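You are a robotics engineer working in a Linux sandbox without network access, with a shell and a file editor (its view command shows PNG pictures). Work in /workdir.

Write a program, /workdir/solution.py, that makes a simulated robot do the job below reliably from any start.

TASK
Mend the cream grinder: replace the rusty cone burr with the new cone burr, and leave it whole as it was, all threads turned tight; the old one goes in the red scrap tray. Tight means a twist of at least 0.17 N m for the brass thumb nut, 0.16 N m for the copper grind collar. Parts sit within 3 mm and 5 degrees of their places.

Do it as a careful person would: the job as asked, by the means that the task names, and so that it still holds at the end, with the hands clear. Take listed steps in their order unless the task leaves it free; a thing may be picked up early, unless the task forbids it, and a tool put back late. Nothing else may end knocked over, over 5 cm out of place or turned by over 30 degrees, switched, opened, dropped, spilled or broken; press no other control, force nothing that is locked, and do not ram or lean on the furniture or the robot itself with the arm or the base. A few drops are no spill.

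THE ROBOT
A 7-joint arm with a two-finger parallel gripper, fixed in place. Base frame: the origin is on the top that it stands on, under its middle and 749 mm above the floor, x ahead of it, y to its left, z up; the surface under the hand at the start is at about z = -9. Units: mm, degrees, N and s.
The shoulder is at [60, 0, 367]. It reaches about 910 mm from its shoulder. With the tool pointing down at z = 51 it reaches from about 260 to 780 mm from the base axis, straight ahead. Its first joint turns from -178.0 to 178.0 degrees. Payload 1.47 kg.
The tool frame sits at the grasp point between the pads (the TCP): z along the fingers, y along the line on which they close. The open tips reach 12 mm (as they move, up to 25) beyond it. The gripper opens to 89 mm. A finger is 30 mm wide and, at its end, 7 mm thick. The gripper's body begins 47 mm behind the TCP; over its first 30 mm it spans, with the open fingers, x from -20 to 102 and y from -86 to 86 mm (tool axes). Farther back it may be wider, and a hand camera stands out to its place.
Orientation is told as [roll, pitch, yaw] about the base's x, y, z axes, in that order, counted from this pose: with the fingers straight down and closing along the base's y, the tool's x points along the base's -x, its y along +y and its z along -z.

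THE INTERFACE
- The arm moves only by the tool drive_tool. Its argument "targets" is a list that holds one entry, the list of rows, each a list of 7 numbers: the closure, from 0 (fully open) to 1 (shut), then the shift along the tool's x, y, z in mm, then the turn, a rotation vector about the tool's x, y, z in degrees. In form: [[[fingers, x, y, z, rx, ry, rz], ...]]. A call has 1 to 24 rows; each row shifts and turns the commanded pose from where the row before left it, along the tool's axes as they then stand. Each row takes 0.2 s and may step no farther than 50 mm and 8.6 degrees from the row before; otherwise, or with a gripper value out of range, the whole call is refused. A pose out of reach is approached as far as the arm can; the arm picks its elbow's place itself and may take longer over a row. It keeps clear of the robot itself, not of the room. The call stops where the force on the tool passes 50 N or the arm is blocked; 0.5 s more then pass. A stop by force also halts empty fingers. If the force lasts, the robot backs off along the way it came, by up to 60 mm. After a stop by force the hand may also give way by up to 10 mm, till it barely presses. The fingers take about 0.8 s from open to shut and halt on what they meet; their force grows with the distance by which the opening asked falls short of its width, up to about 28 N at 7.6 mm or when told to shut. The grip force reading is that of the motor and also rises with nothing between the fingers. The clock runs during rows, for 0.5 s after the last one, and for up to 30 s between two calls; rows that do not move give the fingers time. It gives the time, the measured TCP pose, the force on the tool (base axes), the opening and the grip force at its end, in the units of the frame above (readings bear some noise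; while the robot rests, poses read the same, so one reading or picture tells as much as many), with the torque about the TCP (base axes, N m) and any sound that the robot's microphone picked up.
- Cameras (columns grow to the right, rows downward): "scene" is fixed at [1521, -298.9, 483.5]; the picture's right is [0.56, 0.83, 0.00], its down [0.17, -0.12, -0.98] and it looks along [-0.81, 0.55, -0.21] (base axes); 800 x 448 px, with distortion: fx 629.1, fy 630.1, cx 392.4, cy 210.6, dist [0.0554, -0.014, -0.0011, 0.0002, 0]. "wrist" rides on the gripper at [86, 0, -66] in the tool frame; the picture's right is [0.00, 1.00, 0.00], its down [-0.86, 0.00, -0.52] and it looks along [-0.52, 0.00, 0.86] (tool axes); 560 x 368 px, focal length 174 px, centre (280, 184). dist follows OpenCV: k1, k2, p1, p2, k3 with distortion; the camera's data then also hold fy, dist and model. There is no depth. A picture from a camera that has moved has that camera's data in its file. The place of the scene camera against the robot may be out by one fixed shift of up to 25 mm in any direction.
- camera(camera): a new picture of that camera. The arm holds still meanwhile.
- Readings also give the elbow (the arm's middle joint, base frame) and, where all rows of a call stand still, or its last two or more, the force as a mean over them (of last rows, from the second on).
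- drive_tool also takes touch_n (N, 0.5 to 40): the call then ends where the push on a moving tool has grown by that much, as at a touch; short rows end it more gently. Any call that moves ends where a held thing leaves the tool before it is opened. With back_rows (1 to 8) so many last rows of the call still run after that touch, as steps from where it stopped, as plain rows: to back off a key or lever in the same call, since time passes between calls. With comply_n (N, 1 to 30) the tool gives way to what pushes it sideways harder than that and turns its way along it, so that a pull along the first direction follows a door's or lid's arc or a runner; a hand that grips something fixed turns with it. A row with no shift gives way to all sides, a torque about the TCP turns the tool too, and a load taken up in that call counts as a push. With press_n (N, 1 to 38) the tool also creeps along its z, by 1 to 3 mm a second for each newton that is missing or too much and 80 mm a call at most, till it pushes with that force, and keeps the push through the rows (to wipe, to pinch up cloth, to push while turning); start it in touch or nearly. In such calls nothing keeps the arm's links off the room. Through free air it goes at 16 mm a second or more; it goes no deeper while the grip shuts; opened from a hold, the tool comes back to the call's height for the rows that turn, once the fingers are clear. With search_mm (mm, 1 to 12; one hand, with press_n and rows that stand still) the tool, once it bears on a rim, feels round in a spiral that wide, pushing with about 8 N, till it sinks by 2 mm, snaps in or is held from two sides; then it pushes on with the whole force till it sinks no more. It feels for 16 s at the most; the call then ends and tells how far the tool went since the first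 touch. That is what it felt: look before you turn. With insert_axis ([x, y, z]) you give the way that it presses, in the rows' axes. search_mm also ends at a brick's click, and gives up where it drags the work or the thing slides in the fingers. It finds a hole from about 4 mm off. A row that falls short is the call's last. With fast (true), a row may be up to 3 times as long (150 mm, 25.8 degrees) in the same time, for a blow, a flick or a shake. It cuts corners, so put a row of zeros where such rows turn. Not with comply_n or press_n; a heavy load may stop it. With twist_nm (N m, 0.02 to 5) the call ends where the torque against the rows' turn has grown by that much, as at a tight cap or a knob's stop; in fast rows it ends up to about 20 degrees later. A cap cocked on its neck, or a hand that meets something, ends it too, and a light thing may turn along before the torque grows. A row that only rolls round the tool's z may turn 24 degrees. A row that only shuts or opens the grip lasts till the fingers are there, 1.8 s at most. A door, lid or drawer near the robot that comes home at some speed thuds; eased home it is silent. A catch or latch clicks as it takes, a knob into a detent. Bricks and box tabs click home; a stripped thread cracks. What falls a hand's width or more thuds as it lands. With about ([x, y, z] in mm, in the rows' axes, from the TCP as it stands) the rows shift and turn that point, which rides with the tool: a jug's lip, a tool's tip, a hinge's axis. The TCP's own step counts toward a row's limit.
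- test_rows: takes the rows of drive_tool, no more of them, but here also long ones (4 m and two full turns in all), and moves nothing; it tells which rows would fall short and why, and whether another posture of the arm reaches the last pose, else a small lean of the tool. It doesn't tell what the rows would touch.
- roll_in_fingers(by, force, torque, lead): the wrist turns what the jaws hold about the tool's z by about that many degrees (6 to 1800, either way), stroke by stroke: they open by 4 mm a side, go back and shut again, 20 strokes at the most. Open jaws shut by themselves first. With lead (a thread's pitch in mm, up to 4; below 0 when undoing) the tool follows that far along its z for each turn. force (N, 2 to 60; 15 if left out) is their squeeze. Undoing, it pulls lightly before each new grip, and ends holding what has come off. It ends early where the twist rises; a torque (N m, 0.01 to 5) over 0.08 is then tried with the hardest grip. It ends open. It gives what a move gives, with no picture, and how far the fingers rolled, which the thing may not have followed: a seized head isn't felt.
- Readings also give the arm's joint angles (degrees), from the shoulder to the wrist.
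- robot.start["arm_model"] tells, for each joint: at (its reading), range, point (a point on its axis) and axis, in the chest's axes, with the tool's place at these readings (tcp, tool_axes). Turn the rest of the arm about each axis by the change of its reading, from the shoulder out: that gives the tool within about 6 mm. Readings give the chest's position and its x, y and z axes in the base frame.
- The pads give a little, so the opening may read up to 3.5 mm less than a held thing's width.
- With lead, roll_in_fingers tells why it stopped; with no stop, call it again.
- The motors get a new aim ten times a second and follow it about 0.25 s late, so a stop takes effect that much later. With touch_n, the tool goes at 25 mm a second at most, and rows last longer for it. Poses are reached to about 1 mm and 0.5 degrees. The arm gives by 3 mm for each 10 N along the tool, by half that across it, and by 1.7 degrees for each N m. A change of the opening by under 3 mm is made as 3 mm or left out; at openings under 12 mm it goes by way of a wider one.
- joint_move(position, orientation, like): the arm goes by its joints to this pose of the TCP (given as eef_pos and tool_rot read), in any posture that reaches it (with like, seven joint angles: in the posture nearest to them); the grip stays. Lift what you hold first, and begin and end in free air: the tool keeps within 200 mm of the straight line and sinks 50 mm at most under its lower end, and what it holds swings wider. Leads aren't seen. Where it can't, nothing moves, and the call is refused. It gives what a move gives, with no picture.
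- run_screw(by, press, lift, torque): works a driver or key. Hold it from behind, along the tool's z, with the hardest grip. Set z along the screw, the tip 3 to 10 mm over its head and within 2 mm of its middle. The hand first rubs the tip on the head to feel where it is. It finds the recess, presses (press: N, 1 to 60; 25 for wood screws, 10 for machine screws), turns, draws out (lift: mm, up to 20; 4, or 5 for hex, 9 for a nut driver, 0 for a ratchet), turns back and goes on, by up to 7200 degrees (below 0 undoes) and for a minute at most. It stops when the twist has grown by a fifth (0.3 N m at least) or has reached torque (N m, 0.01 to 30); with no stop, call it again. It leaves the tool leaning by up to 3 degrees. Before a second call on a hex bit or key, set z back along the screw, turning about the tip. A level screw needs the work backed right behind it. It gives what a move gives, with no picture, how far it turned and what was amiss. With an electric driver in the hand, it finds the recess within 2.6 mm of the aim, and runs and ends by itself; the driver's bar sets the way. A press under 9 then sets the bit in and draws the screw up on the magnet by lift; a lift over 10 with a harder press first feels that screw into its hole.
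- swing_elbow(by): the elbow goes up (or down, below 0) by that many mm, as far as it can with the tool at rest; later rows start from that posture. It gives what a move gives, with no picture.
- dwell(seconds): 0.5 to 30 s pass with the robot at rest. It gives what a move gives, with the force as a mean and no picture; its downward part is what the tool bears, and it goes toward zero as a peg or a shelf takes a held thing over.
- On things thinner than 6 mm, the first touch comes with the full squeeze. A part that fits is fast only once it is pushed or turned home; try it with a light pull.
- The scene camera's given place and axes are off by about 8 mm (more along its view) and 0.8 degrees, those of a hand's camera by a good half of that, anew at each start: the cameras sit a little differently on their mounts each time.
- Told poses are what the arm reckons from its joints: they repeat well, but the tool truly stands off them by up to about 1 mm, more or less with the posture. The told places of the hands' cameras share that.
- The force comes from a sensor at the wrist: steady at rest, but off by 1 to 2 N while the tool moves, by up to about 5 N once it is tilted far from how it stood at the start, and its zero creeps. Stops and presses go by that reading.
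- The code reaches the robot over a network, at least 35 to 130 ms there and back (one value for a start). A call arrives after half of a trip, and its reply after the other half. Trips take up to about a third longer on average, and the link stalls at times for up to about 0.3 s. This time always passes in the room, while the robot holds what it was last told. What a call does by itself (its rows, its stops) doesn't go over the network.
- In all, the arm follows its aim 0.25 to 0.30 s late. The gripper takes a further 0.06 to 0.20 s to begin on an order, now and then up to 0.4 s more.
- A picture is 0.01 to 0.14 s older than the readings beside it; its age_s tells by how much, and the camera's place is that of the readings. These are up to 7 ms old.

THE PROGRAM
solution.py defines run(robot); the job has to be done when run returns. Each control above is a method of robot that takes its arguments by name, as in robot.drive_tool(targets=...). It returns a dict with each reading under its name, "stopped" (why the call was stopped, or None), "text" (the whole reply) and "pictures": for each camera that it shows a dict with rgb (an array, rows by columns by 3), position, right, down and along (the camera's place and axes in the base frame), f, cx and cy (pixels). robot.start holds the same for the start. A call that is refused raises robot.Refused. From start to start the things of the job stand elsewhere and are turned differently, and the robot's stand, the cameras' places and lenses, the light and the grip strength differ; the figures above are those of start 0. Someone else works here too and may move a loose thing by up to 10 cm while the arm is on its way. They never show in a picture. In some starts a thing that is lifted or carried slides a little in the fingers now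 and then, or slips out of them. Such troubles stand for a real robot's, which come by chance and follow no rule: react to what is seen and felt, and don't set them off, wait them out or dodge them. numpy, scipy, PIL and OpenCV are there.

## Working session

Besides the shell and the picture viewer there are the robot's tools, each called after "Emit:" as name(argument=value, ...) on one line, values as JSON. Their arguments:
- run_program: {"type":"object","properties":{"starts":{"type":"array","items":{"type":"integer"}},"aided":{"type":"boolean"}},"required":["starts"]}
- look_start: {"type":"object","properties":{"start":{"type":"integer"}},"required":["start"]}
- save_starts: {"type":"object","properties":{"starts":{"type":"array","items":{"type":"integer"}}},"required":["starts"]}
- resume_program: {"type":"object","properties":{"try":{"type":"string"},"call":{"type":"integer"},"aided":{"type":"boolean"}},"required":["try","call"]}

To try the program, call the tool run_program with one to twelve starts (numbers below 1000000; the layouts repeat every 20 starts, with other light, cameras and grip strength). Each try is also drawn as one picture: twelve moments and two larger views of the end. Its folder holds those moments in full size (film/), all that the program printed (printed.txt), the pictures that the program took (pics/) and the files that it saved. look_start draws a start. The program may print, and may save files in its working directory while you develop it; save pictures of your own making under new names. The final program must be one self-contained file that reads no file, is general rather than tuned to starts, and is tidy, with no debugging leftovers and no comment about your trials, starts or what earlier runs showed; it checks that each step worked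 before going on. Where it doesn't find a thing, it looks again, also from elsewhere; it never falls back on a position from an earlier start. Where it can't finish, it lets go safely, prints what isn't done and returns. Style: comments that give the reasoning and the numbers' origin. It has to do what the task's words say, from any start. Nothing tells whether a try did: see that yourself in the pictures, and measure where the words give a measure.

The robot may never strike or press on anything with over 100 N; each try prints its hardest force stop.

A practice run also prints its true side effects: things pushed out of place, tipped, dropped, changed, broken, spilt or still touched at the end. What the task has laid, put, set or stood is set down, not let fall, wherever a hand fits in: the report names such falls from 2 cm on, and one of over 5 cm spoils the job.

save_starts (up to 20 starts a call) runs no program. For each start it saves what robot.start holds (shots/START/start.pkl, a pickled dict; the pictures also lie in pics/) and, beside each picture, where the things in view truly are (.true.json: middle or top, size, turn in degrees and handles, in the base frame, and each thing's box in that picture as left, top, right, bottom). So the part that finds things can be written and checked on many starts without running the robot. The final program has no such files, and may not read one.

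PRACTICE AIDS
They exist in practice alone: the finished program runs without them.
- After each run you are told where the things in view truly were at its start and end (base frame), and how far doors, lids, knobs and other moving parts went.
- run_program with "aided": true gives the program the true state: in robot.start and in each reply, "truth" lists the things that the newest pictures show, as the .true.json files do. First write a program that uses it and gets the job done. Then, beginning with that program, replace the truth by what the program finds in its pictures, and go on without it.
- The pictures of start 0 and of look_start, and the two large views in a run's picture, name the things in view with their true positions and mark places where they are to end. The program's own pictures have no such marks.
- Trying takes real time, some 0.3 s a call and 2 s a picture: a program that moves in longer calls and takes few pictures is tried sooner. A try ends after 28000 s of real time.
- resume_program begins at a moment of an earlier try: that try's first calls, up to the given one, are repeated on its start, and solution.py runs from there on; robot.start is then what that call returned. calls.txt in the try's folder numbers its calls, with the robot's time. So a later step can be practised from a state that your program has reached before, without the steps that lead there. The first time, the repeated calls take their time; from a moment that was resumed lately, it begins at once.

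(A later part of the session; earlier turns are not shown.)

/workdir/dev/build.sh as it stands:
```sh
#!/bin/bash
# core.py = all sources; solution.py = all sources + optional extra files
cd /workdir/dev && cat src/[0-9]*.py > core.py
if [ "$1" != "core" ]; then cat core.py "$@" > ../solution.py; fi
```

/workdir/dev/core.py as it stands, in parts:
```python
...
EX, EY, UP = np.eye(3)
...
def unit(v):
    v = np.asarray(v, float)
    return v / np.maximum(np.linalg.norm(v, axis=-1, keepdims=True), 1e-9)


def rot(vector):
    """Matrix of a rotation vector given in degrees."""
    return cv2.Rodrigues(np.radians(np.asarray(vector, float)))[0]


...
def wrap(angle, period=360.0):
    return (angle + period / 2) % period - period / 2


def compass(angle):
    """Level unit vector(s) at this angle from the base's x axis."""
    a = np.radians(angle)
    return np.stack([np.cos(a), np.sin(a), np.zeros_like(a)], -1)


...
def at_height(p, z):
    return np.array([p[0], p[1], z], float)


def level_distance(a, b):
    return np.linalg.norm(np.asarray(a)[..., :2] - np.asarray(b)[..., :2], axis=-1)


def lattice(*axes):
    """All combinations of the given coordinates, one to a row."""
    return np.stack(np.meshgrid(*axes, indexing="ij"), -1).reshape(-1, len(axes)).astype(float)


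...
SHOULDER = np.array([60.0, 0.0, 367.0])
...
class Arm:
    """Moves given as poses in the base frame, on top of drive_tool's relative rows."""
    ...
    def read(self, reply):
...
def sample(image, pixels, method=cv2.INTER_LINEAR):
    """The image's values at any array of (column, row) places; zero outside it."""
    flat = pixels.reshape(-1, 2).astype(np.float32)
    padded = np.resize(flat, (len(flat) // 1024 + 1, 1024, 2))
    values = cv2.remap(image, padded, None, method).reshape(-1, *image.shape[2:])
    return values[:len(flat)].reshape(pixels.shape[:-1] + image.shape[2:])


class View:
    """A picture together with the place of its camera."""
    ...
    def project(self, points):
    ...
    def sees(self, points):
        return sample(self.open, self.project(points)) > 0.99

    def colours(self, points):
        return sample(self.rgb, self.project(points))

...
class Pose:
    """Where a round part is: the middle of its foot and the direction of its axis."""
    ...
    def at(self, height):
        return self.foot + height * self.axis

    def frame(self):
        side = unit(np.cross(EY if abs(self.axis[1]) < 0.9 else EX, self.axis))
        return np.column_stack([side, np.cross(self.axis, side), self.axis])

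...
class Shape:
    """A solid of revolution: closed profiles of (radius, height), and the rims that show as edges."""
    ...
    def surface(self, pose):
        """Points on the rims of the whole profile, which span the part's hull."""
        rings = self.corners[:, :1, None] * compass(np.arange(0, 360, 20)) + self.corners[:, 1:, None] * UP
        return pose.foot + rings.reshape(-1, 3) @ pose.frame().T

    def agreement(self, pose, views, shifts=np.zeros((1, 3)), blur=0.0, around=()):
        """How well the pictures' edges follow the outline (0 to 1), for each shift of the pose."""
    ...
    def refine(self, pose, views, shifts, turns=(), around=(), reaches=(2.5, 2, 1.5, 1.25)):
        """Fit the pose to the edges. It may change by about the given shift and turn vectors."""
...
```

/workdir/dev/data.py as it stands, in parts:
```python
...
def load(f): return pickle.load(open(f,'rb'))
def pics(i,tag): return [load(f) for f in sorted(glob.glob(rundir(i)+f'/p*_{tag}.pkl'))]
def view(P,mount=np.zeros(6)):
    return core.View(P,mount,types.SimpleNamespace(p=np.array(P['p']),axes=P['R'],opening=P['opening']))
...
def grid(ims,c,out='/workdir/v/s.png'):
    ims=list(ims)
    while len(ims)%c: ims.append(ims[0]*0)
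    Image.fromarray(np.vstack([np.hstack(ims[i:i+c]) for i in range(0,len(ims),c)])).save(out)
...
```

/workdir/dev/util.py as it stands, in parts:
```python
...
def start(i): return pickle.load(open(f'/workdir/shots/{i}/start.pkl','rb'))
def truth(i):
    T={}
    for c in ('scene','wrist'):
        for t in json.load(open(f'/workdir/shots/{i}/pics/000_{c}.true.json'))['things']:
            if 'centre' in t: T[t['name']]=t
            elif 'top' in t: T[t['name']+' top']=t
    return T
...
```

View /workdir/v/s.png

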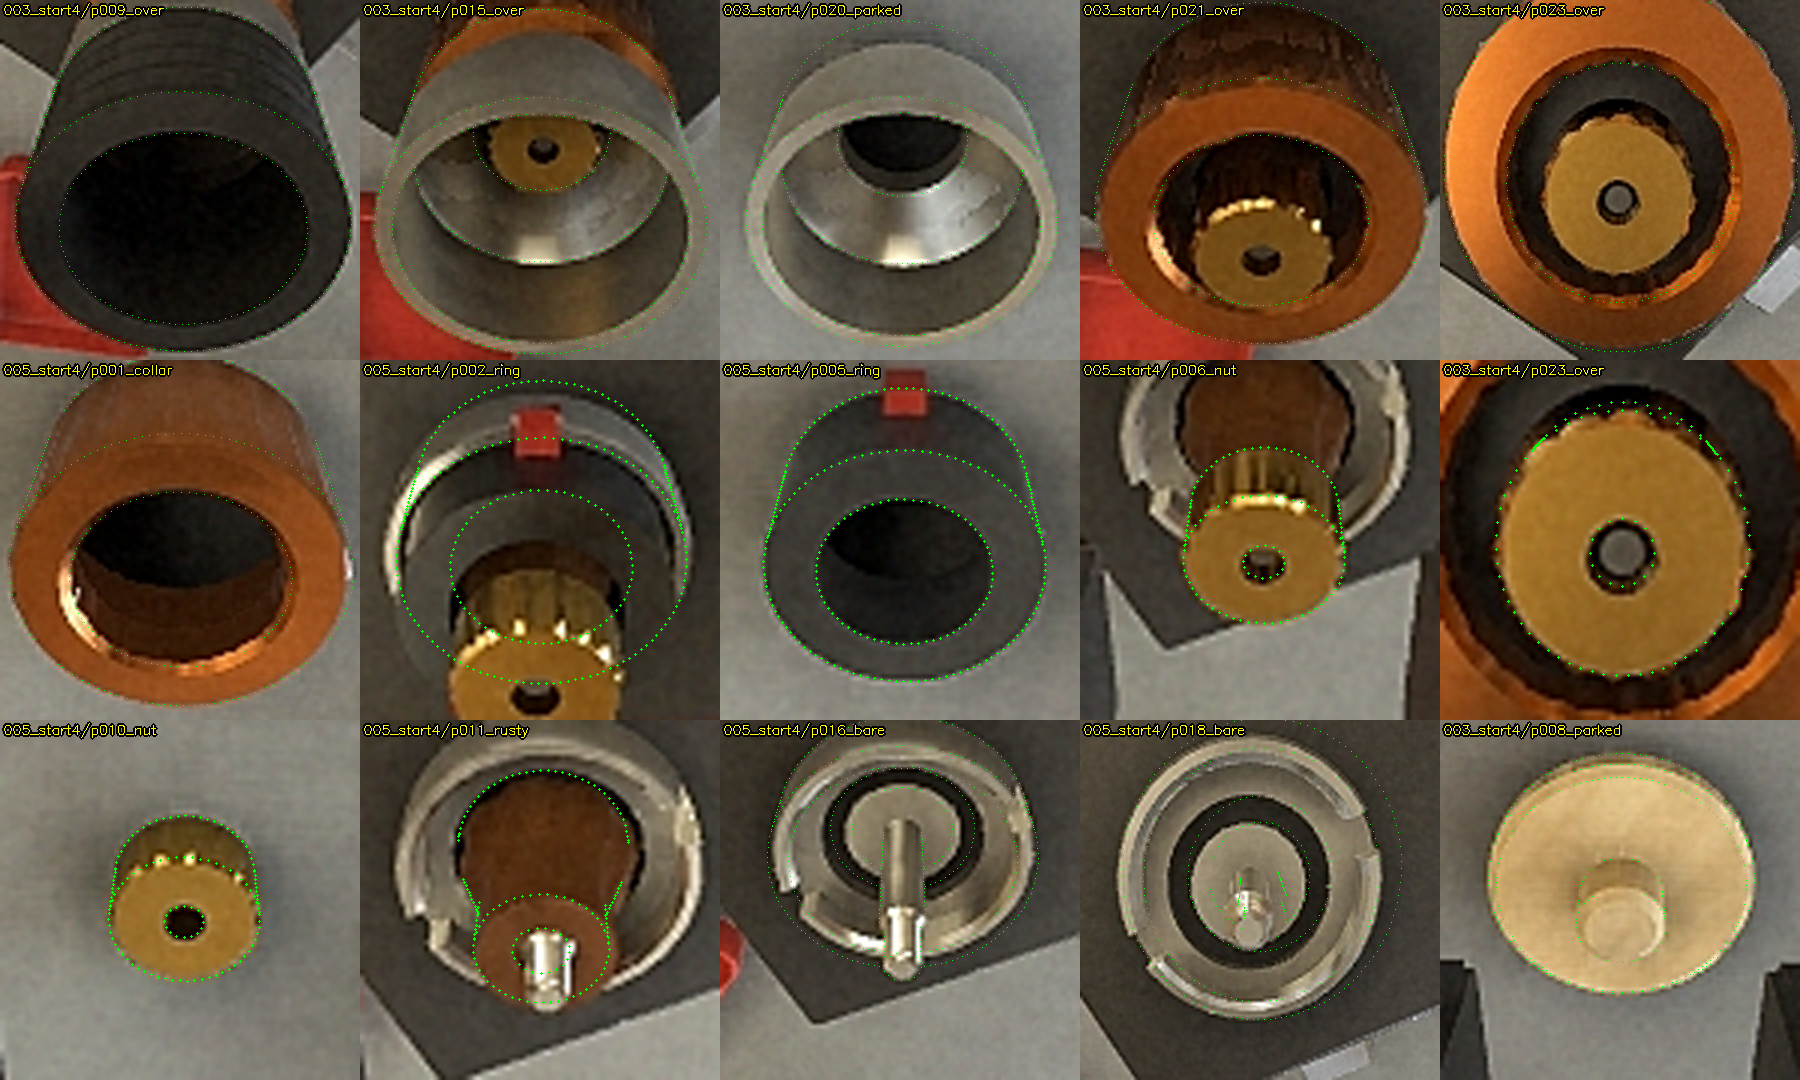

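```bash
cd /workdir/dev && cat > t_mos.py <<'EOF'
from core import *; from data import *; import sys
M=load('mounts.pkl'); ims=[]
for i in map(int,sys.argv[1:]):
    Ps=pics(i,'high'); T=Ps[-1]['truth']; g=np.array(T['bellows']['centre']); z0=T['cream grinder']['foot_top_z'][0]
    t=np.arange(-660,660,3.); X=np.stack(np.broadcast_arrays(g[0]+t[None],g[1]-t[:,None],z0),-1)
    acc=0;W=1e-9
    for P in Ps:
        v=view(P,M[i]); c=v.colours(X); s=v.sees(X); ims.append((c*s[...,None]).astype(np.uint8))
        w=s*(1/np.maximum((X-v.eye)@v.axes[:,2],50))**4; acc=acc+c*w[...,None]*1e10; W=W+w*1e10
    ims.append((acc/W[...,None]).astype(np.uint8))
grid(ims,4)
EOF
python3 t_mos.py 0 6 14
```

```text
(no output)
```

View /workdir/v/s.png

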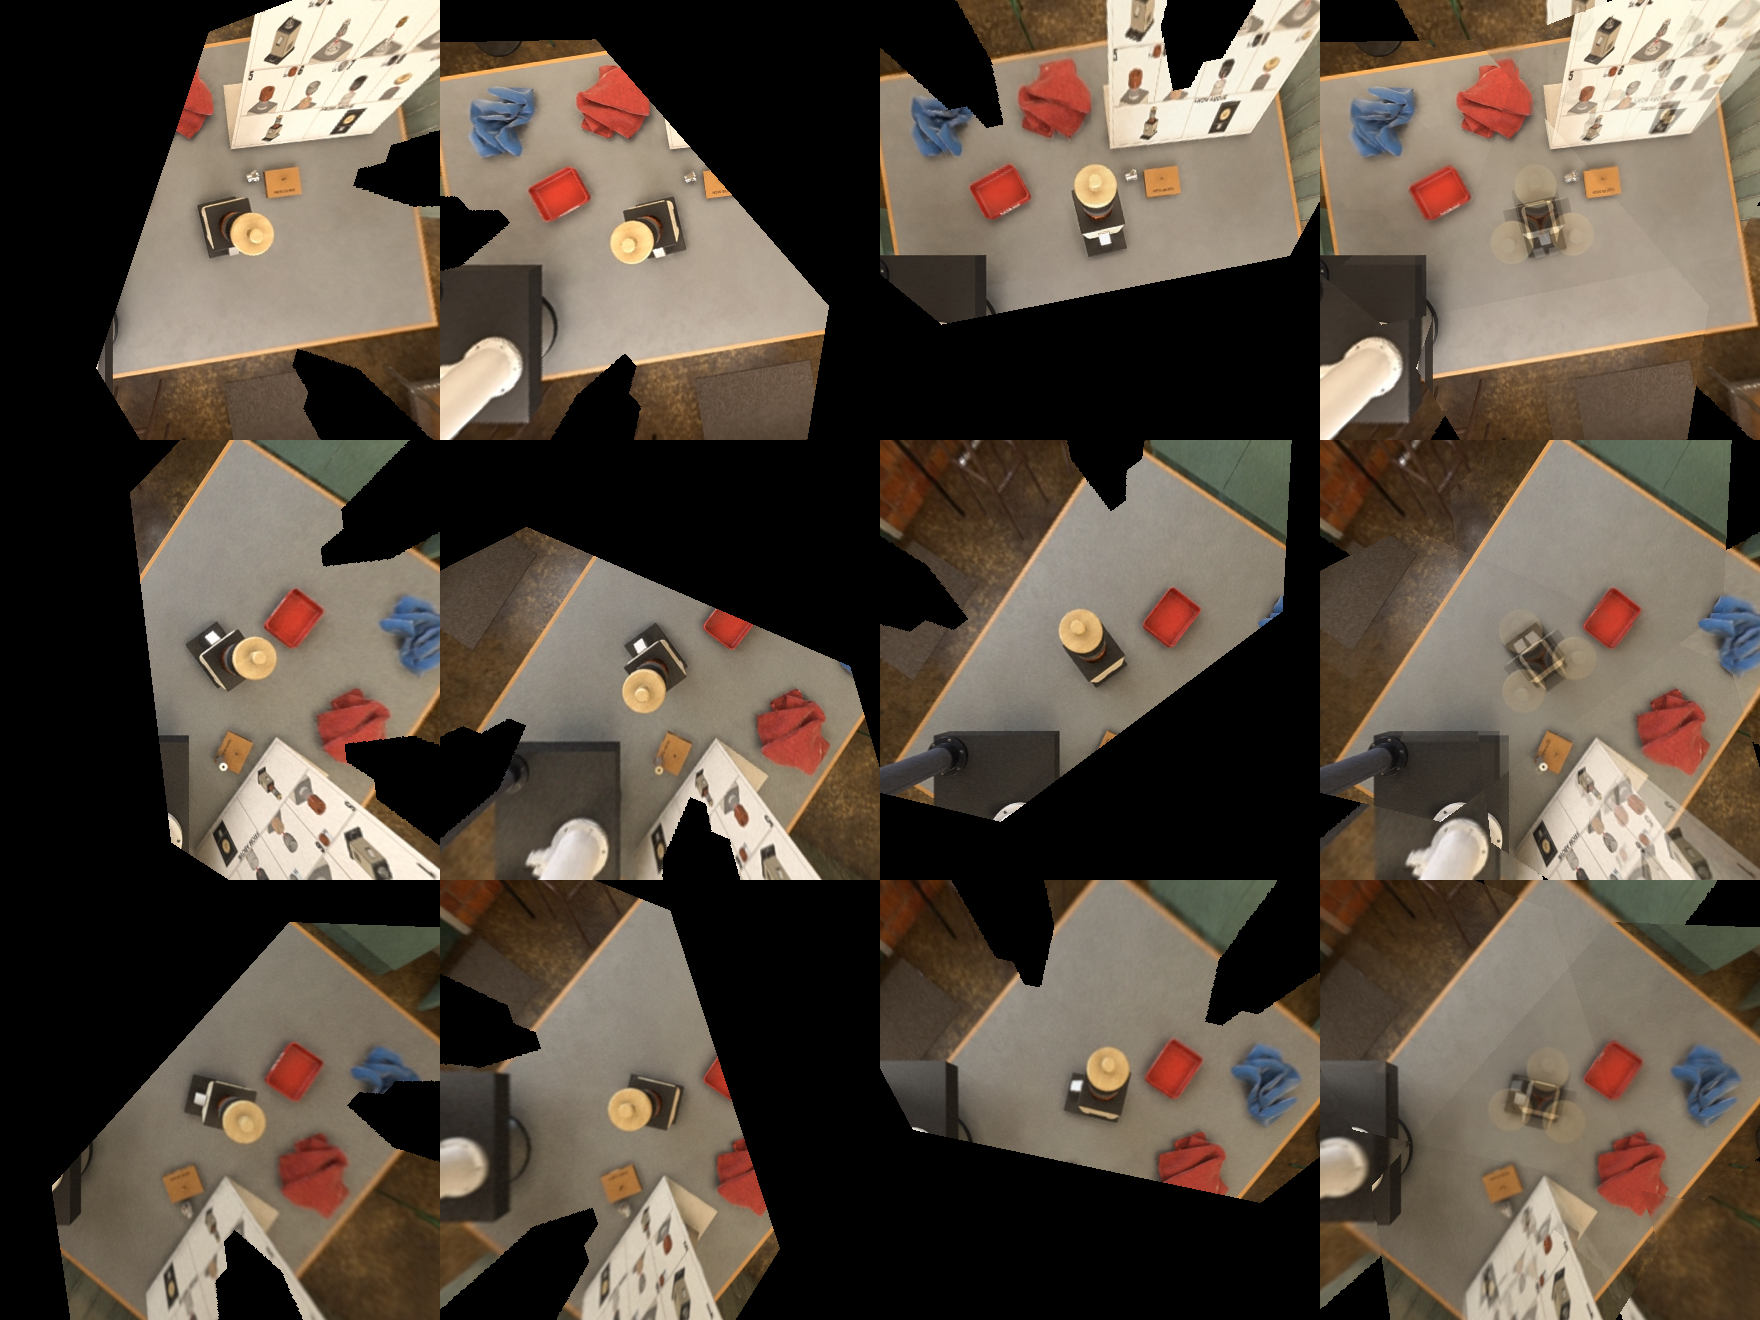

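```bash
cd /workdir/dev && cat > t_st.py <<'EOF'
from core import *; from data import *; import util
M=load('mounts.pkl')
for i in list(range(24))+list(range(25,40)):
    s=util.start(i); T=util.truth(i); g=np.array(T['bellows lid']['centre']); a=types.SimpleNamespace(); Arm.read(a,s); v=View(s['pictures']['wrist'],arm=a)
    print(i,a.p.round(),int(level_distance(a.p,SHOULDER)),np.round(s['tool_rot']),a.q[[0,2,6]].round(),'lid',int(level_distance(g,a.p)),bool(v.sees(g)),end=' | ' if i%2==0 else '\n')
print()
C={}
for i in range(20):
    Ps=pics(i,'high'); T=pics(i,'cal')[-1]['truth']; g=np.array(T['bellows']['centre']); z0=T['cream grinder']['foot_top_z'][0]
    for P in Ps:
        v=view(P,M[i]); X=at_height(g,z0)+(compass(np.arange(0,360,5))*np.arange(150,300,15)[:,None,None]).reshape(-1,3); tc=np.median(v.colours(X)[v.sees(X)],0)
        C.setdefault('table',[]).append(tc)
        def add(k,c,r):
            X=c+compass(np.arange(0,360,15))*r; k_=v.sees(X)
            if k_.mean()>.9: C.setdefault(k,[]).append(np.median(v.colours(X),0)/tc)
        add('lid',at_height(g,z0+255),20); t=T['red scrap tray'] if 'red scrap tray' in T else None
        if t: add('tray',at_height(t['centre'],z0+4),30)
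        if 'spare part card' in T: add('card',at_height(T['spare part card']['centre'],z0+12),20)
        if 'grinder leaflet' in T: L=T['grinder leaflet']; add('leaf',at_height(L['centre'],z0+60)-65*compass(L['yaw']+90),30)
for k,c in C.items():
    c=np.array(c)
    if k=='table': print(k,c.min(0),c.max(0),(c/c[:,1:2]).min(0),(c/c[:,1:2]).max(0)); continue
    h=cv2.cvtColor(c[None].astype(np.float32),cv2.COLOR_RGB2HSV)[0]; h[:,0]=wrap(h[:,0]); print(k,len(c),'hsv',np.percentile(h,[0,10,50,90,100],axis=0).T.round(2).tolist())
EOF
python3 t_st.py
```

```text
0 [ 95. 458. 384.] 459 [-0.  0.  0.] [ 78.   8. -95.] lid 355 True | 1 [231. 384. 478.] 420 [0. 0. 0.] [  58.    7. -115.] lid 191 True
2 [228. 356. 390.] 393 [ 0.  0. -0.] [  58.    6. -117.] lid 49 True | 3 [387. 340. 392.] 472 [0. 0. 0.] [  40.    6. -134.] lid 123 True
4 [379.  -3. 416.] 319 [ 0.  0. -0.] [  74.  -46. -140.] lid 242 True | 5 [ 364. -128.  438.] 329 [0. 0. 0.] [-94.  44. 122.] lid 338 True
6 [160. 509. 390.] 518 [0. 0. 0.] [  72.    7. -100.] lid 126 True | 7 [289. 353. 485.] 420 [ 0. -0.  0.] [  48.    8. -124.] lid 317 True
8 [363.  47. 489.] 306 [ 0.  0. -0.] [  78.  -38. -136.] lid 246 True | 9 [376. 108. 394.] 334 [0. 0. 0.] [  70.  -39. -138.] lid 185 False
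10 [328. 421. 474.] 499 [ 0.  0. -0.] [  51.    7. -122.] lid 232 True | 11 [295. 124. 468.] 265 [-0.  0.  0.] [  55.  -16. -138.] lid 211 True
12 [265. 307. 388.] 369 [ 0.  0. -0.] [  49.    6. -126.] lid 170 True | 13 [-158.  358.  481.] 419 [0. 0. 0.] [117.   4. -59.] lid 368 True
14 [395.  35. 484.] 336 [ 0.  0. -0.] [  80.  -44. -140.] lid 151 True | 15 [457. 187. 410.] 438 [0. 0. 0.] [  99.  -64. -139.] lid 403 True
16 [401. 232. 404.] 411 [0. 0. 0.] [  49.  -13. -143.] lid 260 False | 17 [ 286. -334.  460.] 402 [-0.  0.  0.] [-61.   4. 123.] lid 273 True
18 [ 309. -221.  492.] 333 [ 0.  0. -0.] [-42.   0. 138.] lid 144 True | 19 [466.   6. 411.] 405 [ 0.  0. -0.] [  83.  -60. -148.] lid 307 True
20 [392.  14. 414.] 332 [ 0. -0. -0.] [  83.  -48. -135.] lid 303 True | 21 [408. 205. 390.] 403 [0. 0. 0.] [  68.  -33. -141.] lid 181 True
22 [234. 451. 399.] 483 [ 0.  0. -0.] [  63.    6. -111.] lid 67 True | 23 [ 54. 369. 485.] 369 [0. 0. 0.] [ 82.   7. -91.] lid 344 True
25 [376. 134. 405.] 343 [ 0. -0.  0.] [  74.  -38. -136.] lid 78 True
26 [366. 389. 436.] 494 [0. 0. 0.] [  45.    7. -128.] lid 170 True | 27 [297. 120. 469.] 265 [0. 0. 0.] [  60.  -20. -136.] lid 292 True
28 [334. 270. 491.] 384 [-0. -0. -0.] [  38.    6. -137.] lid 399 False | 29 [372. 383. 416.] 494 [-0. -0.  0.] [  44.    7. -129.] lid 217 False
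30 [355.  32. 450.] 296 [ 0. -0.  0.] [  81.  -40. -132.] lid 243 True | 31 [145. 486. 383.] 493 [0. 0. 0.] [  74.    6. -100.] lid 288 False
32 [393.  89. 491.] 344 [0. 0. 0.] [  85.  -44. -135.] lid 194 True | 33 [230. 352. 443.] 391 [0. 0. 0.] [  55.    8. -118.] lid 152 True
34 [ 366. -283.  415.] 417 [0. 0. 0.] [-49.   6. 136.] lid 95 True | 35 [ 256. -276.  454.] 338 [ 0.  0. -0.] [-61.   5. 123.] lid 254 True
36 [ 428. -116.  466.] 386 [ 0.  0. -0.] [-46.  23. 156.] lid 192 True | 37 [306. 239. 458.] 343 [-0.  0.  0.] [  42.    2. -137.] lid 211 True
38 [ 142. -356.  440.] 365 [0. 0. 0.] [-80.   2. 102.] lid 316 True | 39 [195. 344. 447.] 369 [-0.  0.  0.] [  62.    6. -114.] lid 207 True

table [124.75 113.79  96.63] [214.02 199.02 176.86] [1.03 1.   0.83] [1.15 1.   0.92]
lid 60 hsv [[37.58, 39.22, 43.09, 54.27, 108.9], [0.11, 0.23, 0.32, 0.36, 0.37], [1.28, 1.37, 1.49, 1.59, 1.64]]
card 48 hsv [[31.16, 31.66, 32.71, 35.1, 38.95], [0.48, 0.52, 0.54, 0.56, 0.57], [1.12, 1.18, 1.25, 1.32, 1.34]]
tray 42 hsv [[5.46, 5.54, 6.05, 6.64, 6.91], [0.69, 0.72, 0.74, 0.75, 0.76], [1.19, 1.22, 1.29, 1.37, 1.39]]
leaf 13 hsv [[-168.03, -161.79, -148.9, -142.12, -141.11], [0.02, 0.03, 0.08, 0.22, 0.26], [1.45, 1.46, 1.6, 1.83, 2.03]]
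```

```bash
cd /workdir/dev && cat > t_stand.py <<'EOF'
from core import *; from data import *
M=load('mounts.pkl'); ims=[]
for i,k in ((5,0),(5,1),(5,2),(5,4)):
    P=pics(i,'burr')[k]; v=view(P,M[i]); z0=P['truth']['cream grinder']['foot_top_z'][0]
    sq=np.array([[140,-130],[140,220],[-140,220],[-140,-130],[140,-130]]); e=np.vstack([np.linspace(a,b,40) for a,b in zip(sq,sq[1:])])
    pts=[np.c_[e,np.full(len(e),105)],np.c_[e,np.full(len(e),75)],np.vstack([np.array([50,0,z])+115*compass(np.arange(0,360,3)) for z in (z0,z0+12)])]
    im=cv2.resize(v.rgb.astype(np.uint8),None,fx=1.6,fy=1.6,interpolation=cv2.INTER_CUBIC); im=(255*(im/255)**0.6).astype(np.uint8)
    for Q,c in zip(pts,[(0,255,0),(255,0,255),(0,0,255)]):
        for u in (v.project(Q)+.5)*1.6: cv2.circle(im,(int(u[0]),int(u[1])),1,c,-1)
    ims.append(im)
grid(ims,2)
EOF
python3 t_stand.py
```

```text
(no output)
```

View /workdir/v/s.png

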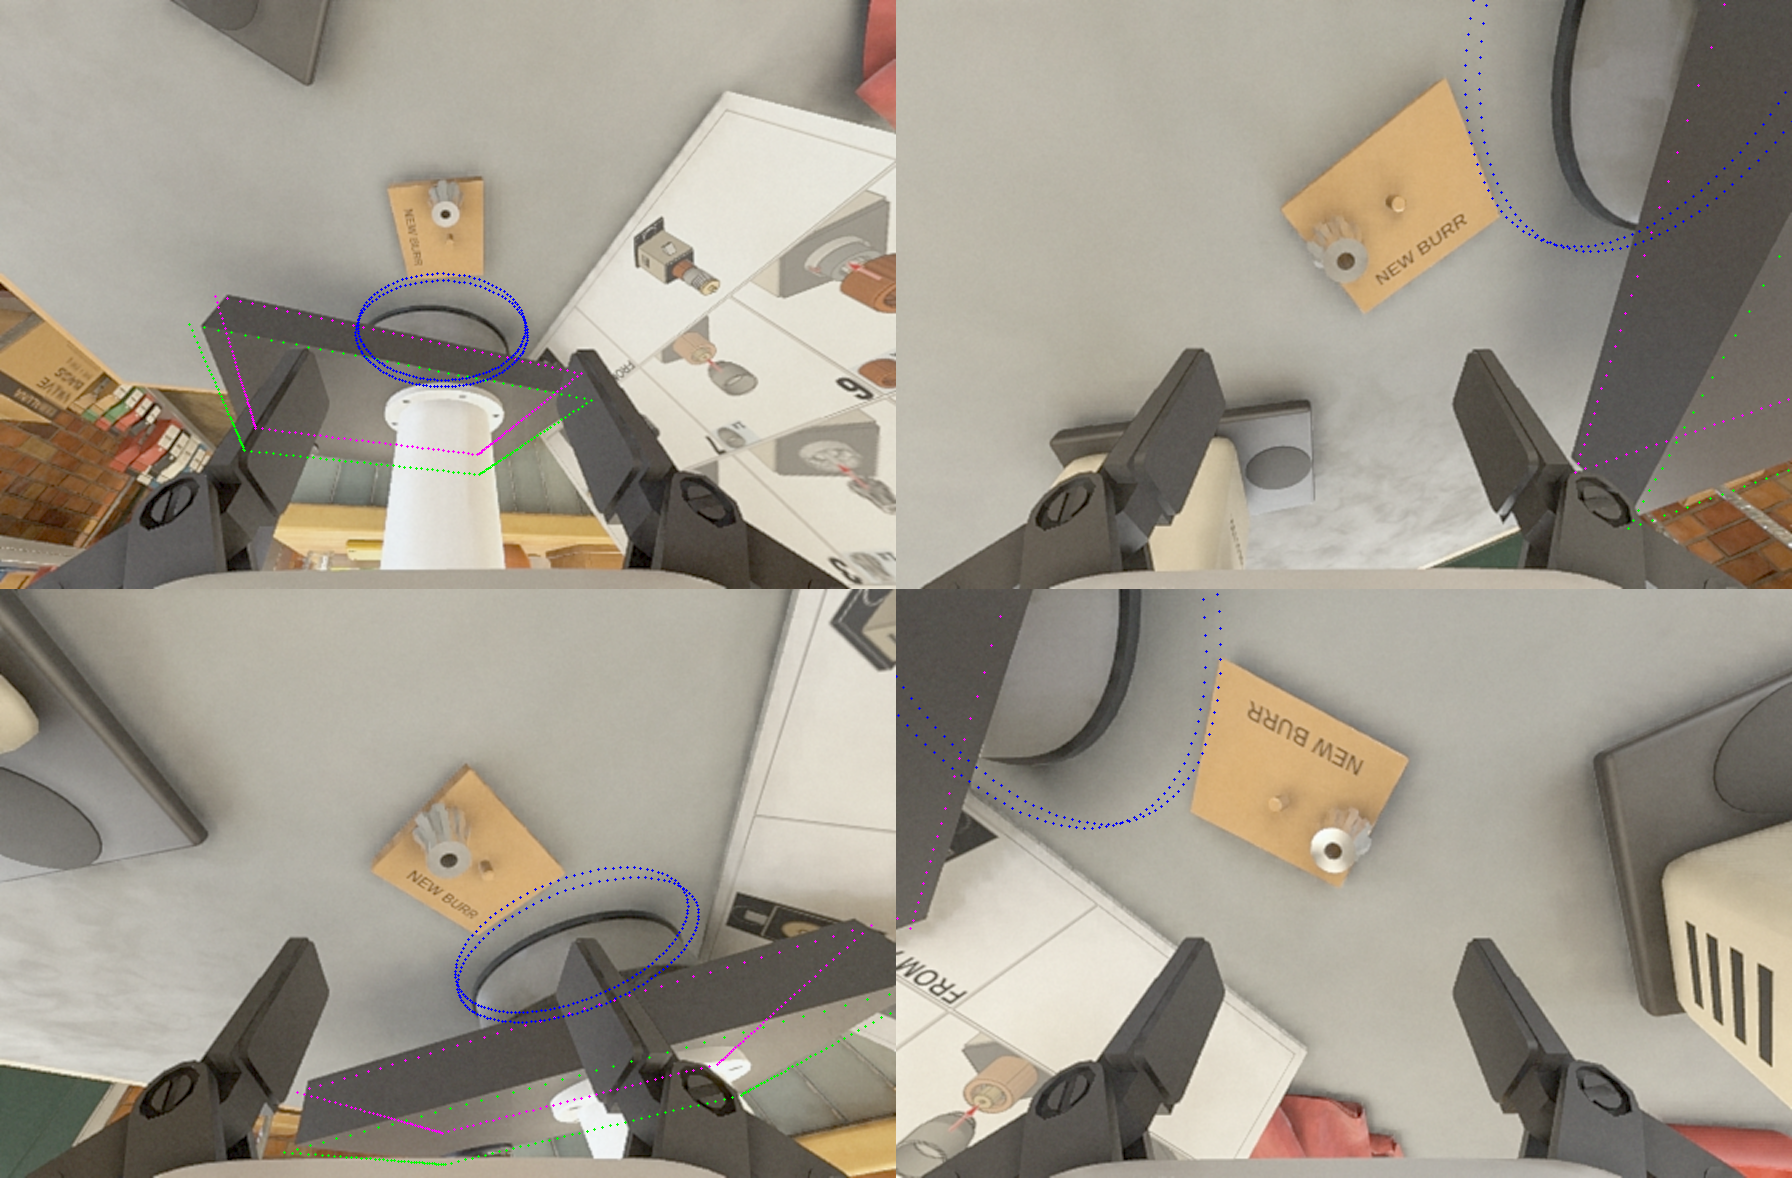

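```bash
cd /workdir/dev && cat > src/30_things.py <<'EOF'
# ---------------------------------------------------------------- the parts and the table

@dataclass
class Colour:
    """Ranges of hue, saturation and brightness, taken against the grey of the table.

    Dividing by the table's colour removes the camera's cast and the light's strength.
    """
    hue: tuple = (-180, 180)
    saturation: tuple = (0, 1)
    brightness: tuple = (0, 99)

    def fits(self, rgb, grey):
        hsv = cv2.cvtColor((rgb / grey).astype(np.float32).reshape(-1, 1, 3), cv2.COLOR_RGB2HSV)
        hsv[..., 0] = wrap(hsv[..., 0])
        low, high = np.transpose([self.hue, self.saturation, self.brightness])
        return ((hsv >= low) & (hsv <= high)).all(-1).reshape(rgb.shape[:-1]).astype(np.float32)


TABLE_GREY = Colour(saturation=(0, 0.16), brightness=(0.55, 1.22))
DARK = Colour(saturation=(0, 0.6), brightness=(0, 0.68))


@dataclass(eq=False)
class Part:
    name: str
    shape: Shape
    colour: Colour
    seat: float   # height of its foot over the table when it is in the grinder
    width: float  # where the fingers take it
    tips: float   # height of the fingertips over its foot when they do
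    lying: tuple = (90, 180)  # tilts at which it comes to rest if it falls over


BURR_SHAPE = Shape([[(4.2, 0), (15, 0), (15, 3), (10, 19), (10, 30), (4.2, 30)]],
                   [(15, 0), (10, 30), (4.2, 30), (4.2, 0)])
LID = Part("bellows lid",
           Shape([[(0, 0), (21, 0), (21, 6), (29, 6), (29, 12), (27.2, 15), (9, 15), (9, 26), (7.5, 29), (0, 29)]],
                 [(21, 0), (29, 6), (29, 12), (27.2, 15), (9, 26)]),
           Colour((20, 115), (0.07, 0.55), (1.0, 9)), seat=240, width=18, tips=17, lying=(144,))
BELLOWS = Part("bellows",
               Shape([[(21.8, 0), (25.3, 0), (25.3, 8), (29, 8), (29, 42), (21.8, 42)]],
                     [(21.8, 0), (25.3, 0), (29, 8), (29, 42), (21.8, 42)]),
               DARK, seat=205, width=58, tips=21)
HOPPER = Part("dosing hopper",
              Shape([[(14.5, 0), (18, 0), (18, 9), (21, 9), (29, 20), (29, 45), (26, 45), (26, 23), (14.5, 10)]],
                    [(14.5, 0), (18, 0), (29, 20), (29, 45), (26, 45), (26, 23), (14.5, 10)]),
              Colour(saturation=(0, 0.4)), seat=168, width=58, tips=22)
COLLAR = Part("copper grind collar",
              Shape([[(25.5, 0), (29.3, 0), (29.3, 34), (21, 34), (19, 32), (19, 23), (25.5, 23)]],
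                    [(25.5, 0), (29.3, 0), (29.3, 34), (21, 34), (19, 32)]),
              Colour((5, 42), (0.42, 1)), seat=143, width=59, tips=12)
RING = Part("ring burr",
            Shape([[(17, 0), (21.5, 0), (21.5, 22), (13.5, 22), (13.5, 14)]],
                  [(17, 0), (21.5, 0), (21.5, 22), (13.5, 22)]),
            DARK, seat=144, width=43, tips=13)
NUT = Part("brass thumb nut",
           Shape([[(3.1, 0), (11.8, 0), (11.8, 12.6), (3.1, 13)]], [(3.1, 0), (11.8, 0.3), (11.8, 12.6), (3.1, 13)]),
           Colour((30, 75), (0.25, 1)), seat=172, width=23.5, tips=2, lying=(90,))
RUSTY = Part("rusty cone burr", BURR_SHAPE, Colour((5, 42), (0.42, 1), (0, 1.1)),
             seat=142, width=20, tips=19, lying=(100, 180))
NEW = Part("new cone burr", BURR_SHAPE, Colour(brightness=(0.45, 99)),
           seat=142, width=20, tips=19, lying=(100, 180))

PLATE_TOP = 142.0  # of the grinder's body, over the table
TRAY_SIZE, TRAY_RIM, TRAY_FLOOR = (140, 110), 25.0, 4.0
CARD_SIZE, CARD_TOP = (100, 80), 12.0
BASE_SIZE, BASE_AHEAD = (116, 162), 19.0  # the grinder's base, whose middle is ahead of the axis
RED = Colour((-15, 15), (0.55, 1), (0.5, 9))


def rectangle(size, height, middle=(0, 0)):
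    """A level panel: its middle and its two half sides."""
    return np.array([(*middle, height), (size[0] / 2, 0, 0), (0, size[1] / 2, 0)], float)


# The leaflet is an A3 sheet that leans back from its lower edge.
LEAFLET_PANEL = np.array([(0, 67, 133), (210, 0, 0), (0, 67, 133)], float)


def table_colour(views):
    """The table's grey: the bulk of the nearly colourless things under a high camera."""
    found = []
    for view in views:
        points = at_height(view.eye, 0) + lattice(np.arange(-360, 361, 12), np.arange(-360, 361, 12), [0])
        rgb = view.colours(points[view.sees(points)])
        found.append(rgb[(rgb.min(1) > 0.62 * rgb.max(1)) & (rgb.max(1) > 90) & (rgb[:, 0] > 0.97 * rgb[:, 1])])
    return np.median(np.vstack(found), 0)


def colour_share(part, pose, views, grey):
    """How much of what should be the part shows its colour."""
    rims = part.shape.surface(pose)
    points = rims + 0.25 * (pose.at(part.shape.height / 2) - rims)
    rgb = np.vstack([view.colours(points)[view.sees(points)] for view in views])
    return float(part.colour.fits(rgb, grey).mean()) if len(rgb) else 0.0


def search_part(part, views, grey, spots, tilts=(0,)):
    """Poses in which the part may rest on one of `spots`, best first, as (score, pose)."""
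    shape, guesses = part.shape, []
    radii, rises = shape.corners[:, 0], shape.corners[:, 1] - shape.height / 2
    tiles = np.unique(np.floor(spots[:, :2] / 50), axis=0, return_inverse=True)[1].ravel()
    for tile in np.unique(tiles):  # within a tile the outline is much the same
        members = spots[tiles == tile]
        centre = members.mean(0)
        for tilt in np.radians(tilts):
            lift = (radii * np.sin(tilt) - rises * np.cos(tilt)).max()
            for yaw in np.linspace(0, 360, int(20 * np.sin(tilt)) + 1, endpoint=False):
                axis = np.sin(tilt) * compass(yaw) + np.cos(tilt) * UP
                pose = Pose(centre + lift * UP - shape.height / 2 * axis, axis)
                scores = shape.agreement(pose, views, members - centre, blur=1.0)
                pose = Pose(pose.foot + members[scores.argmax()] - centre, axis)
                guesses.append((scores.max() * min(1, 0.3 + colour_share(part, pose, views, grey)), pose))
    found = []
    for _, pose in sorted(guesses, key=lambda guess: -guess[0])[:10]:
        pose = shape.refine(pose, views, np.diag([3, 3, 1.5]), 5 * pose.frame().T[:2], reaches=(3, 2, 1.5))
        found.append((shape.agreement(pose, views)[0] * min(1, 0.4 + colour_share(part, pose, views, grey)), pose))
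    return sorted(found, key=lambda result: -result[0])


def place_panel(views, maps, panel, spots, margin, half_turn=False):
    """Where a rectangle is that `maps` mark inside its border but not outside: (score, origin, yaw)."""
    ticks = np.linspace(-0.85, 0.85, 6)
    border = np.vstack([lattice(ticks, [-1, 1]), lattice([-1, 1], ticks)])
    fields = [np.dstack([marks * view.open, view.open]) for view, marks in zip(views, maps)]

    def marked(origins, yaw, outset):
        points = panel[0] + border @ (panel[1:] + outset * unit(panel[1:]))
        points = origins[:, None] + points @ rot(UP * yaw).T
        total = sum(sample(field, view.project(points)) for view, field in zip(views, fields)).sum(1)
        return total[:, 0] / np.maximum(total[:, 1], 0.7 * len(border))

    yaws, turn = np.arange(0, 180 if half_turn else 360, 10.0), 10.0
    for _ in range(4):
        scores = np.array([marked(spots, yaw, -margin) - marked(spots, yaw, margin) for yaw in yaws])
        rows, columns = np.nonzero(scores > scores.max() - 0.01)
        middle = len(rows) // 2
        score, origin, yaw = scores.max(), spots[columns[middle]], yaws[rows[middle]]
        steps = np.linspace(-1, 1, 7)
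        if len(spots) > 1:
            spots = origin + margin * lattice(steps, steps, [0])
        yaws, turn, margin = yaw + turn * steps, turn / 2, max(margin / 2, 4)
    return score, origin, yaw


class Table:
    """What is where on the table, from views taken high over it."""

    CELL = 6.0

    def __init__(self, views, axis):
        self.z = axis[2]
        self.grey = table_colour(views)
        self.views, self.panels = [], {}
        ticks = np.arange(-700, 701, self.CELL)
        self.cells = (axis + lattice(ticks, ticks, [0])).reshape(len(ticks), len(ticks), 3)
        not_table = [1 - TABLE_GREY.fits(view.rgb, self.grey) for view in views]
        base = rectangle(BASE_SIZE, 8, (0, -BASE_AHEAD))
        self.grinder_yaw = place_panel(views, not_table, base, axis[None], 10)[2]
        self.take_in(views)

    def find_panel(self, name, views):
        """Note where the tray, the card or the leaflet is. False if these views do not show it."""
        colour, panel, margin = {
            "tray": (RED, rectangle(TRAY_SIZE, TRAY_RIM), 12),
            "card": (Colour((24, 48), (0.35, 0.72), (0.8, 9)), rectangle(CARD_SIZE, CARD_TOP), 12),
            "leaflet": (Colour(saturation=(0, 0.33), brightness=(1.22, 9)), LEAFLET_PANEL, 24)}[name]
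        maps = [colour.fits(view.rgb, self.grey) for view in views]
        stride = int(margin / self.CELL)
        spots = self.cells[::stride, ::stride].reshape(-1, 3)
        spots = spots[sum(sample(marks, view.project(spots)) for view, marks in zip(views, maps)) > 0.5]
        if len(spots) < 2:
            return False
        score, origin, yaw = place_panel(views, maps, panel, spots, margin, name != "leaflet")
        if score > 0.55:
            self.panels[name] = origin, yaw
        self.last_score = score
        return score > 0.55

    def looks_bare(self, views, points):
        """Whether any view shows plain table at each point, and whether any shows the point at all."""
        seen = np.array([view.sees(points) for view in views])
        grey = np.array([TABLE_GREY.fits(view.colours(points), self.grey) > 0 for view in views])
        return (seen & grey).any(0), seen.any(0)

    def take_in(self, views):
        self.views += views
        bare = ndimage.binary_opening(self.looks_bare(self.views, self.cells)[0], iterations=1)
        patches = ndimage.label(bare)[0]
        self.bare = patches == np.bincount(patches[bare]).argmax()
        top = np.zeros(bare.shape, np.uint8)
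        cv2.fillConvexPoly(top, cv2.convexHull(np.argwhere(self.bare)[:, ::-1].astype(np.int32)), 1)
        self.top = top > 0
        for name in ("tray", "card", "leaflet"):
            if name not in self.panels:
                self.find_panel(name, self.views)


EOF
./build.sh core; cat > t_tab.py <<'EOF'
from core import *; from data import *; import time
M=load('mounts.pkl'); ims=[]
for i in range(20):
    t=time.time(); Ps=pics(i,'high'); T=(pics(i,'cal')+pics(i,'burr'))[-1]['truth']; g=at_height(T['bellows']['centre'],T['cream grinder']['foot_top_z'][0])
    vs=[view(P,M[i]) for P in Ps]; tb=Table(vs,g); s=f"{i} {time.time()-t:.1f}s yaw {wrap(tb.grinder_yaw-T['cream grinder']['yaw']):.1f}"
    for k,n in (('tray','red scrap tray'),('card','spare part card'),('leaflet','grinder leaflet')):
        tb.find_panel(k,vs); s+=f' | {k} {tb.last_score:.2f}'
        if k in tb.panels and n in T:
            o,y=tb.panels[k]; c=np.array(T[n].get('centre',T[n].get('top'))); s+=f" {((c-o)@rot(UP*y))[:2].round(0)} {wrap(y-T[n]['yaw'],180):.1f}"
    print(s)
    im=np.dstack([tb.bare*100+tb.top*60]*3).astype(np.uint8)
    for k,pan,col in (('tray',rectangle(TRAY_SIZE,0),(255,0,0)),('card',rectangle(CARD_SIZE,0),(255,160,0)),('leaflet',LEAFLET_PANEL,(255,255,255))):
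        if k in tb.panels:
            o,y=tb.panels[k]; Q=o+(pan[0]+np.array([[1,1],[1,-1],[-1,-1],[-1,1]])@pan[1:])@rot(UP*y).T
            cv2.polylines(im,[np.rint((Q-tb.cells[0,0])[:,1::-1]/6).astype(np.int32)],True,col)
    ims.append(im)
grid(ims,7)
EOF
python3 t_tab.py
```

```text
0 0.4s yaw 0.3 | tray 0.88 [-3.  4.] -0.7 | card 0.98 [2. 1.] 0.5 | leaflet 0.56
1 0.4s yaw 1.0 | tray 0.92 [-3.  1.] 1.3 | card 0.98 [1. 1.] -0.5 | leaflet 0.50
2 0.4s yaw -0.5 | tray 0.82 [ 4. -0.] 0.0 | card 0.93 [-2.  0.] 0.7 | leaflet 0.52
3 0.4s yaw 1.3 | tray 0.92 [-5. -1.] -0.5 | card 0.88 [ 2. -3.] 0.2 | leaflet 0.29
4 0.3s yaw 1.3 | tray 0.96 [ 6. -2.] 0.0 | card 0.94 [ 2. -3.] -0.3 | leaflet 0.57
5 0.4s yaw 2.2 | tray 0.91 [-6.  1.] 0.2 | card 0.90 [ 0. -0.] 0.2 | leaflet 0.57 [ 0. 89.] 0.7
6 0.4s yaw 1.5 | tray 0.95 [ 5. -1.] 0.5 | card 0.80 [-3. -1.] -0.8 | leaflet 0.50
7 0.4s yaw 2.0 | tray 0.90 [-8. -0.] 0.7 | card 0.91 [1. 3.] 3.7 | leaflet 0.55 [-0. 94.] -0.2
8 0.3s yaw -1.7 | tray 0.89 [2. 1.] 0.8 | card 0.97 [-4. -0.] 0.5 | leaflet 0.42
9 0.3s yaw 0.0 | tray 0.95 [-4. -2.] -0.5 | card 0.86 [ 1. -2.] 0.2 | leaflet 0.49
10 0.3s yaw 0.5 | tray 0.95 [2. 1.] -0.3 | card 1.00 [-3. -1.] -0.5 | leaflet 0.41
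11 0.4s yaw -0.3 | tray 0.94 [ 0. -1.] 0.8 | card 0.99 [-5.  1.] 0.2 | leaflet 0.57
12 0.4s yaw 0.0 | tray 0.94 [-4. -0.] 0.2 | card 0.98 [1. 0.] -0.5 | leaflet 0.49
13 0.3s yaw -2.0 | tray 0.92 [5. 0.] 0.0 | card 0.83 [ 0. -3.] 1.2 | leaflet 0.46
14 0.3s yaw 0.5 | tray 0.95 [ 1. -0.] 0.7 | card 0.95 [-2. -2.] -1.0 | leaflet 0.41
15 0.3s yaw 0.5 | tray 0.65 [9. 2.] 0.3 | card 0.88 [-1. -3.] 0.3 | leaflet 0.74
16 0.3s yaw -0.5 | tray 0.90 [ 6. -0.] -0.2 | card 0.94 [-1. -2.] 0.3 | leaflet 0.39
17 0.3s yaw 1.2 | tray 0.94 [6. 1.] 0.2 | card 0.91 [0. 0.] 0.2 | leaflet 0.49
18 0.3s yaw 0.7 | tray 0.86 [ 2. -5.] 1.0 | card 0.92 [ 1. -2.] 1.2 | leaflet 0.39
19 0.3s yaw 0.3 | tray 0.91 [-0. -1.] -0.3 | card 0.97 [-2. -1.] 0.8 | leaflet 0.73
```

View /workdir/v/s.png

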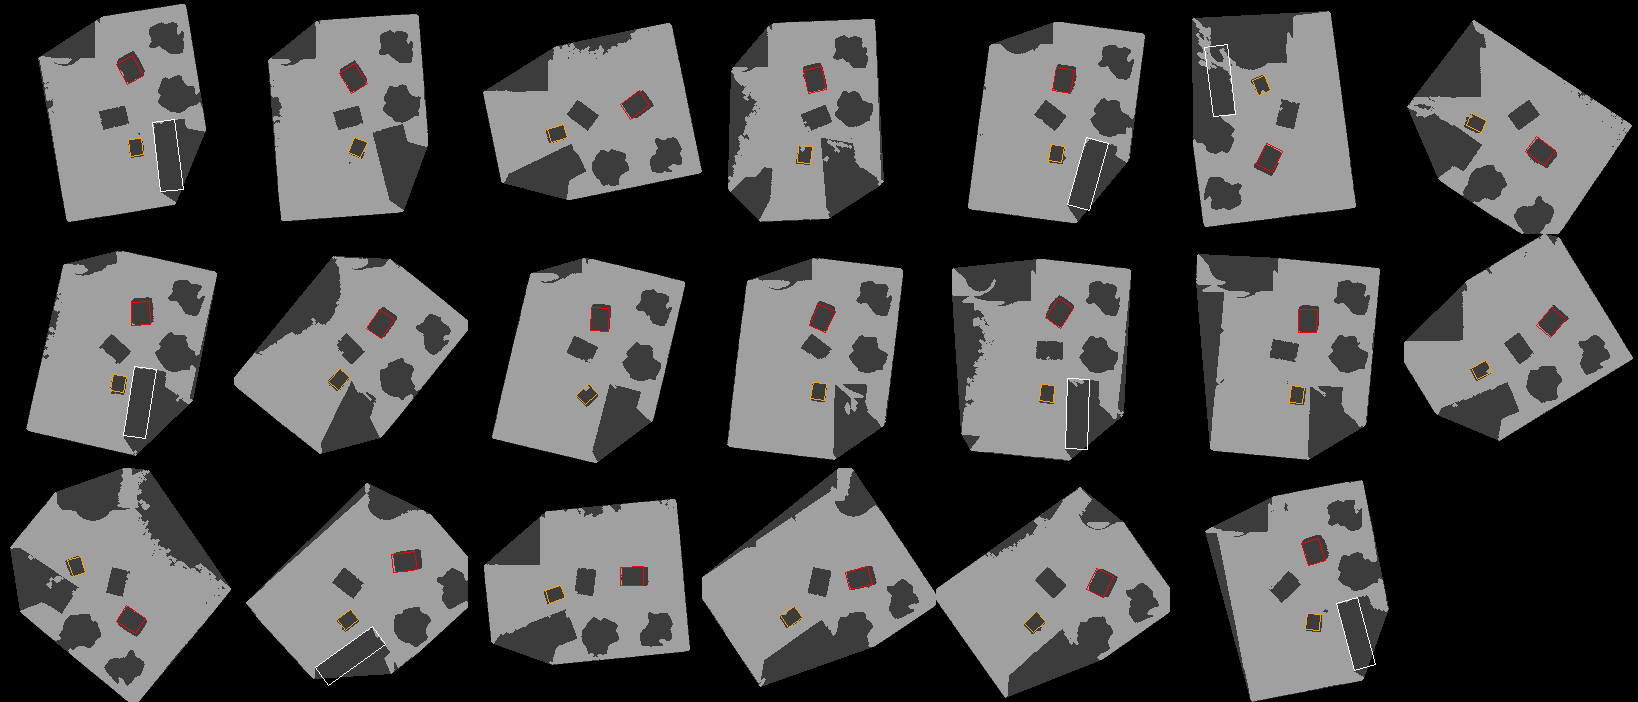

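```bash
cd /workdir/dev && cat > t_leaf.py <<'EOF'
from core import *; from data import *
M=load('mounts.pkl'); ims=[]
for i,k in ((3,0),(16,0),(2,2)):
    Ps=pics(i,'high'); T=pics(i,'burr')[-1]['truth']; vs=[view(P,M[i]) for P in Ps]; grey=table_colour(vs); L=T['grinder leaflet']; z0=T['cream grinder']['foot_top_z'][0]; print(L,grey)
    o=at_height(L['centre'],z0)-96.5*compass(L['yaw']+90); t=np.linspace(-1,1,30); b=np.vstack([lattice(t,[-1,1]),lattice([-1,1],t)])
    v=max(vs,key=lambda v:v.sees(o+(LEAFLET_PANEL[0]+b@LEAFLET_PANEL[1:])@rot(UP*L['yaw']).T).sum()); im=v.rgb.astype(np.uint8).copy()
    for d,c in ((67,(0,255,0)),(45,(255,0,255))):
        pan=np.array([(0,d,132),(210,0,0),(0,d,132)]); Q=o+(pan[0]+b@pan[1:])@rot(UP*L['yaw']).T
        for u in v.project(Q): cv2.circle(im,(int(u[0]+.5),int(u[1]+.5)),1,c,-1)
    h=cv2.cvtColor(v.rgb/grey.astype(np.float32),cv2.COLOR_RGB2HSV)
    ims+=[im,(np.dstack([Colour(saturation=(0, 0.33), brightness=(1.22, 9)).fits(v.rgb,grey),TABLE_GREY.fits(v.rgb,grey)*.6,0*h[...,0]])*255).astype(np.uint8),cv2.applyColorMap((h[...,2]*128).clip(0,255).astype(np.uint8),cv2.COLORMAP_JET)[...,::-1]]
grid(ims,3)
EOF
python3 t_leaf.py
```

```text
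{'name': 'grinder leaflet', 'centre': [709.0, 583.0, 126.0], 'size': [420.0, 193.0, 265.0], 'yaw': 5.0, 'tilt': 0, 'foot_top_z': [-7.0, 259.0]} [166.38 158.37 144.64]
{'name': 'grinder leaflet', 'centre': [538.0, 157.0, 128.0], 'size': [420.0, 193.0, 265.0], 'yaw': -69.0, 'tilt': 0, 'foot_top_z': [-4.0, 261.0]} [157.73 148.23 130.5 ]
{'name': 'grinder leaflet', 'centre': [592.0, 168.0, 129.0], 'size': [420.0, 193.0, 265.0], 'yaw': -64.0, 'tilt': 0, 'foot_top_z': [-4.0, 261.0]} [146.52 133.84 117.45]
```

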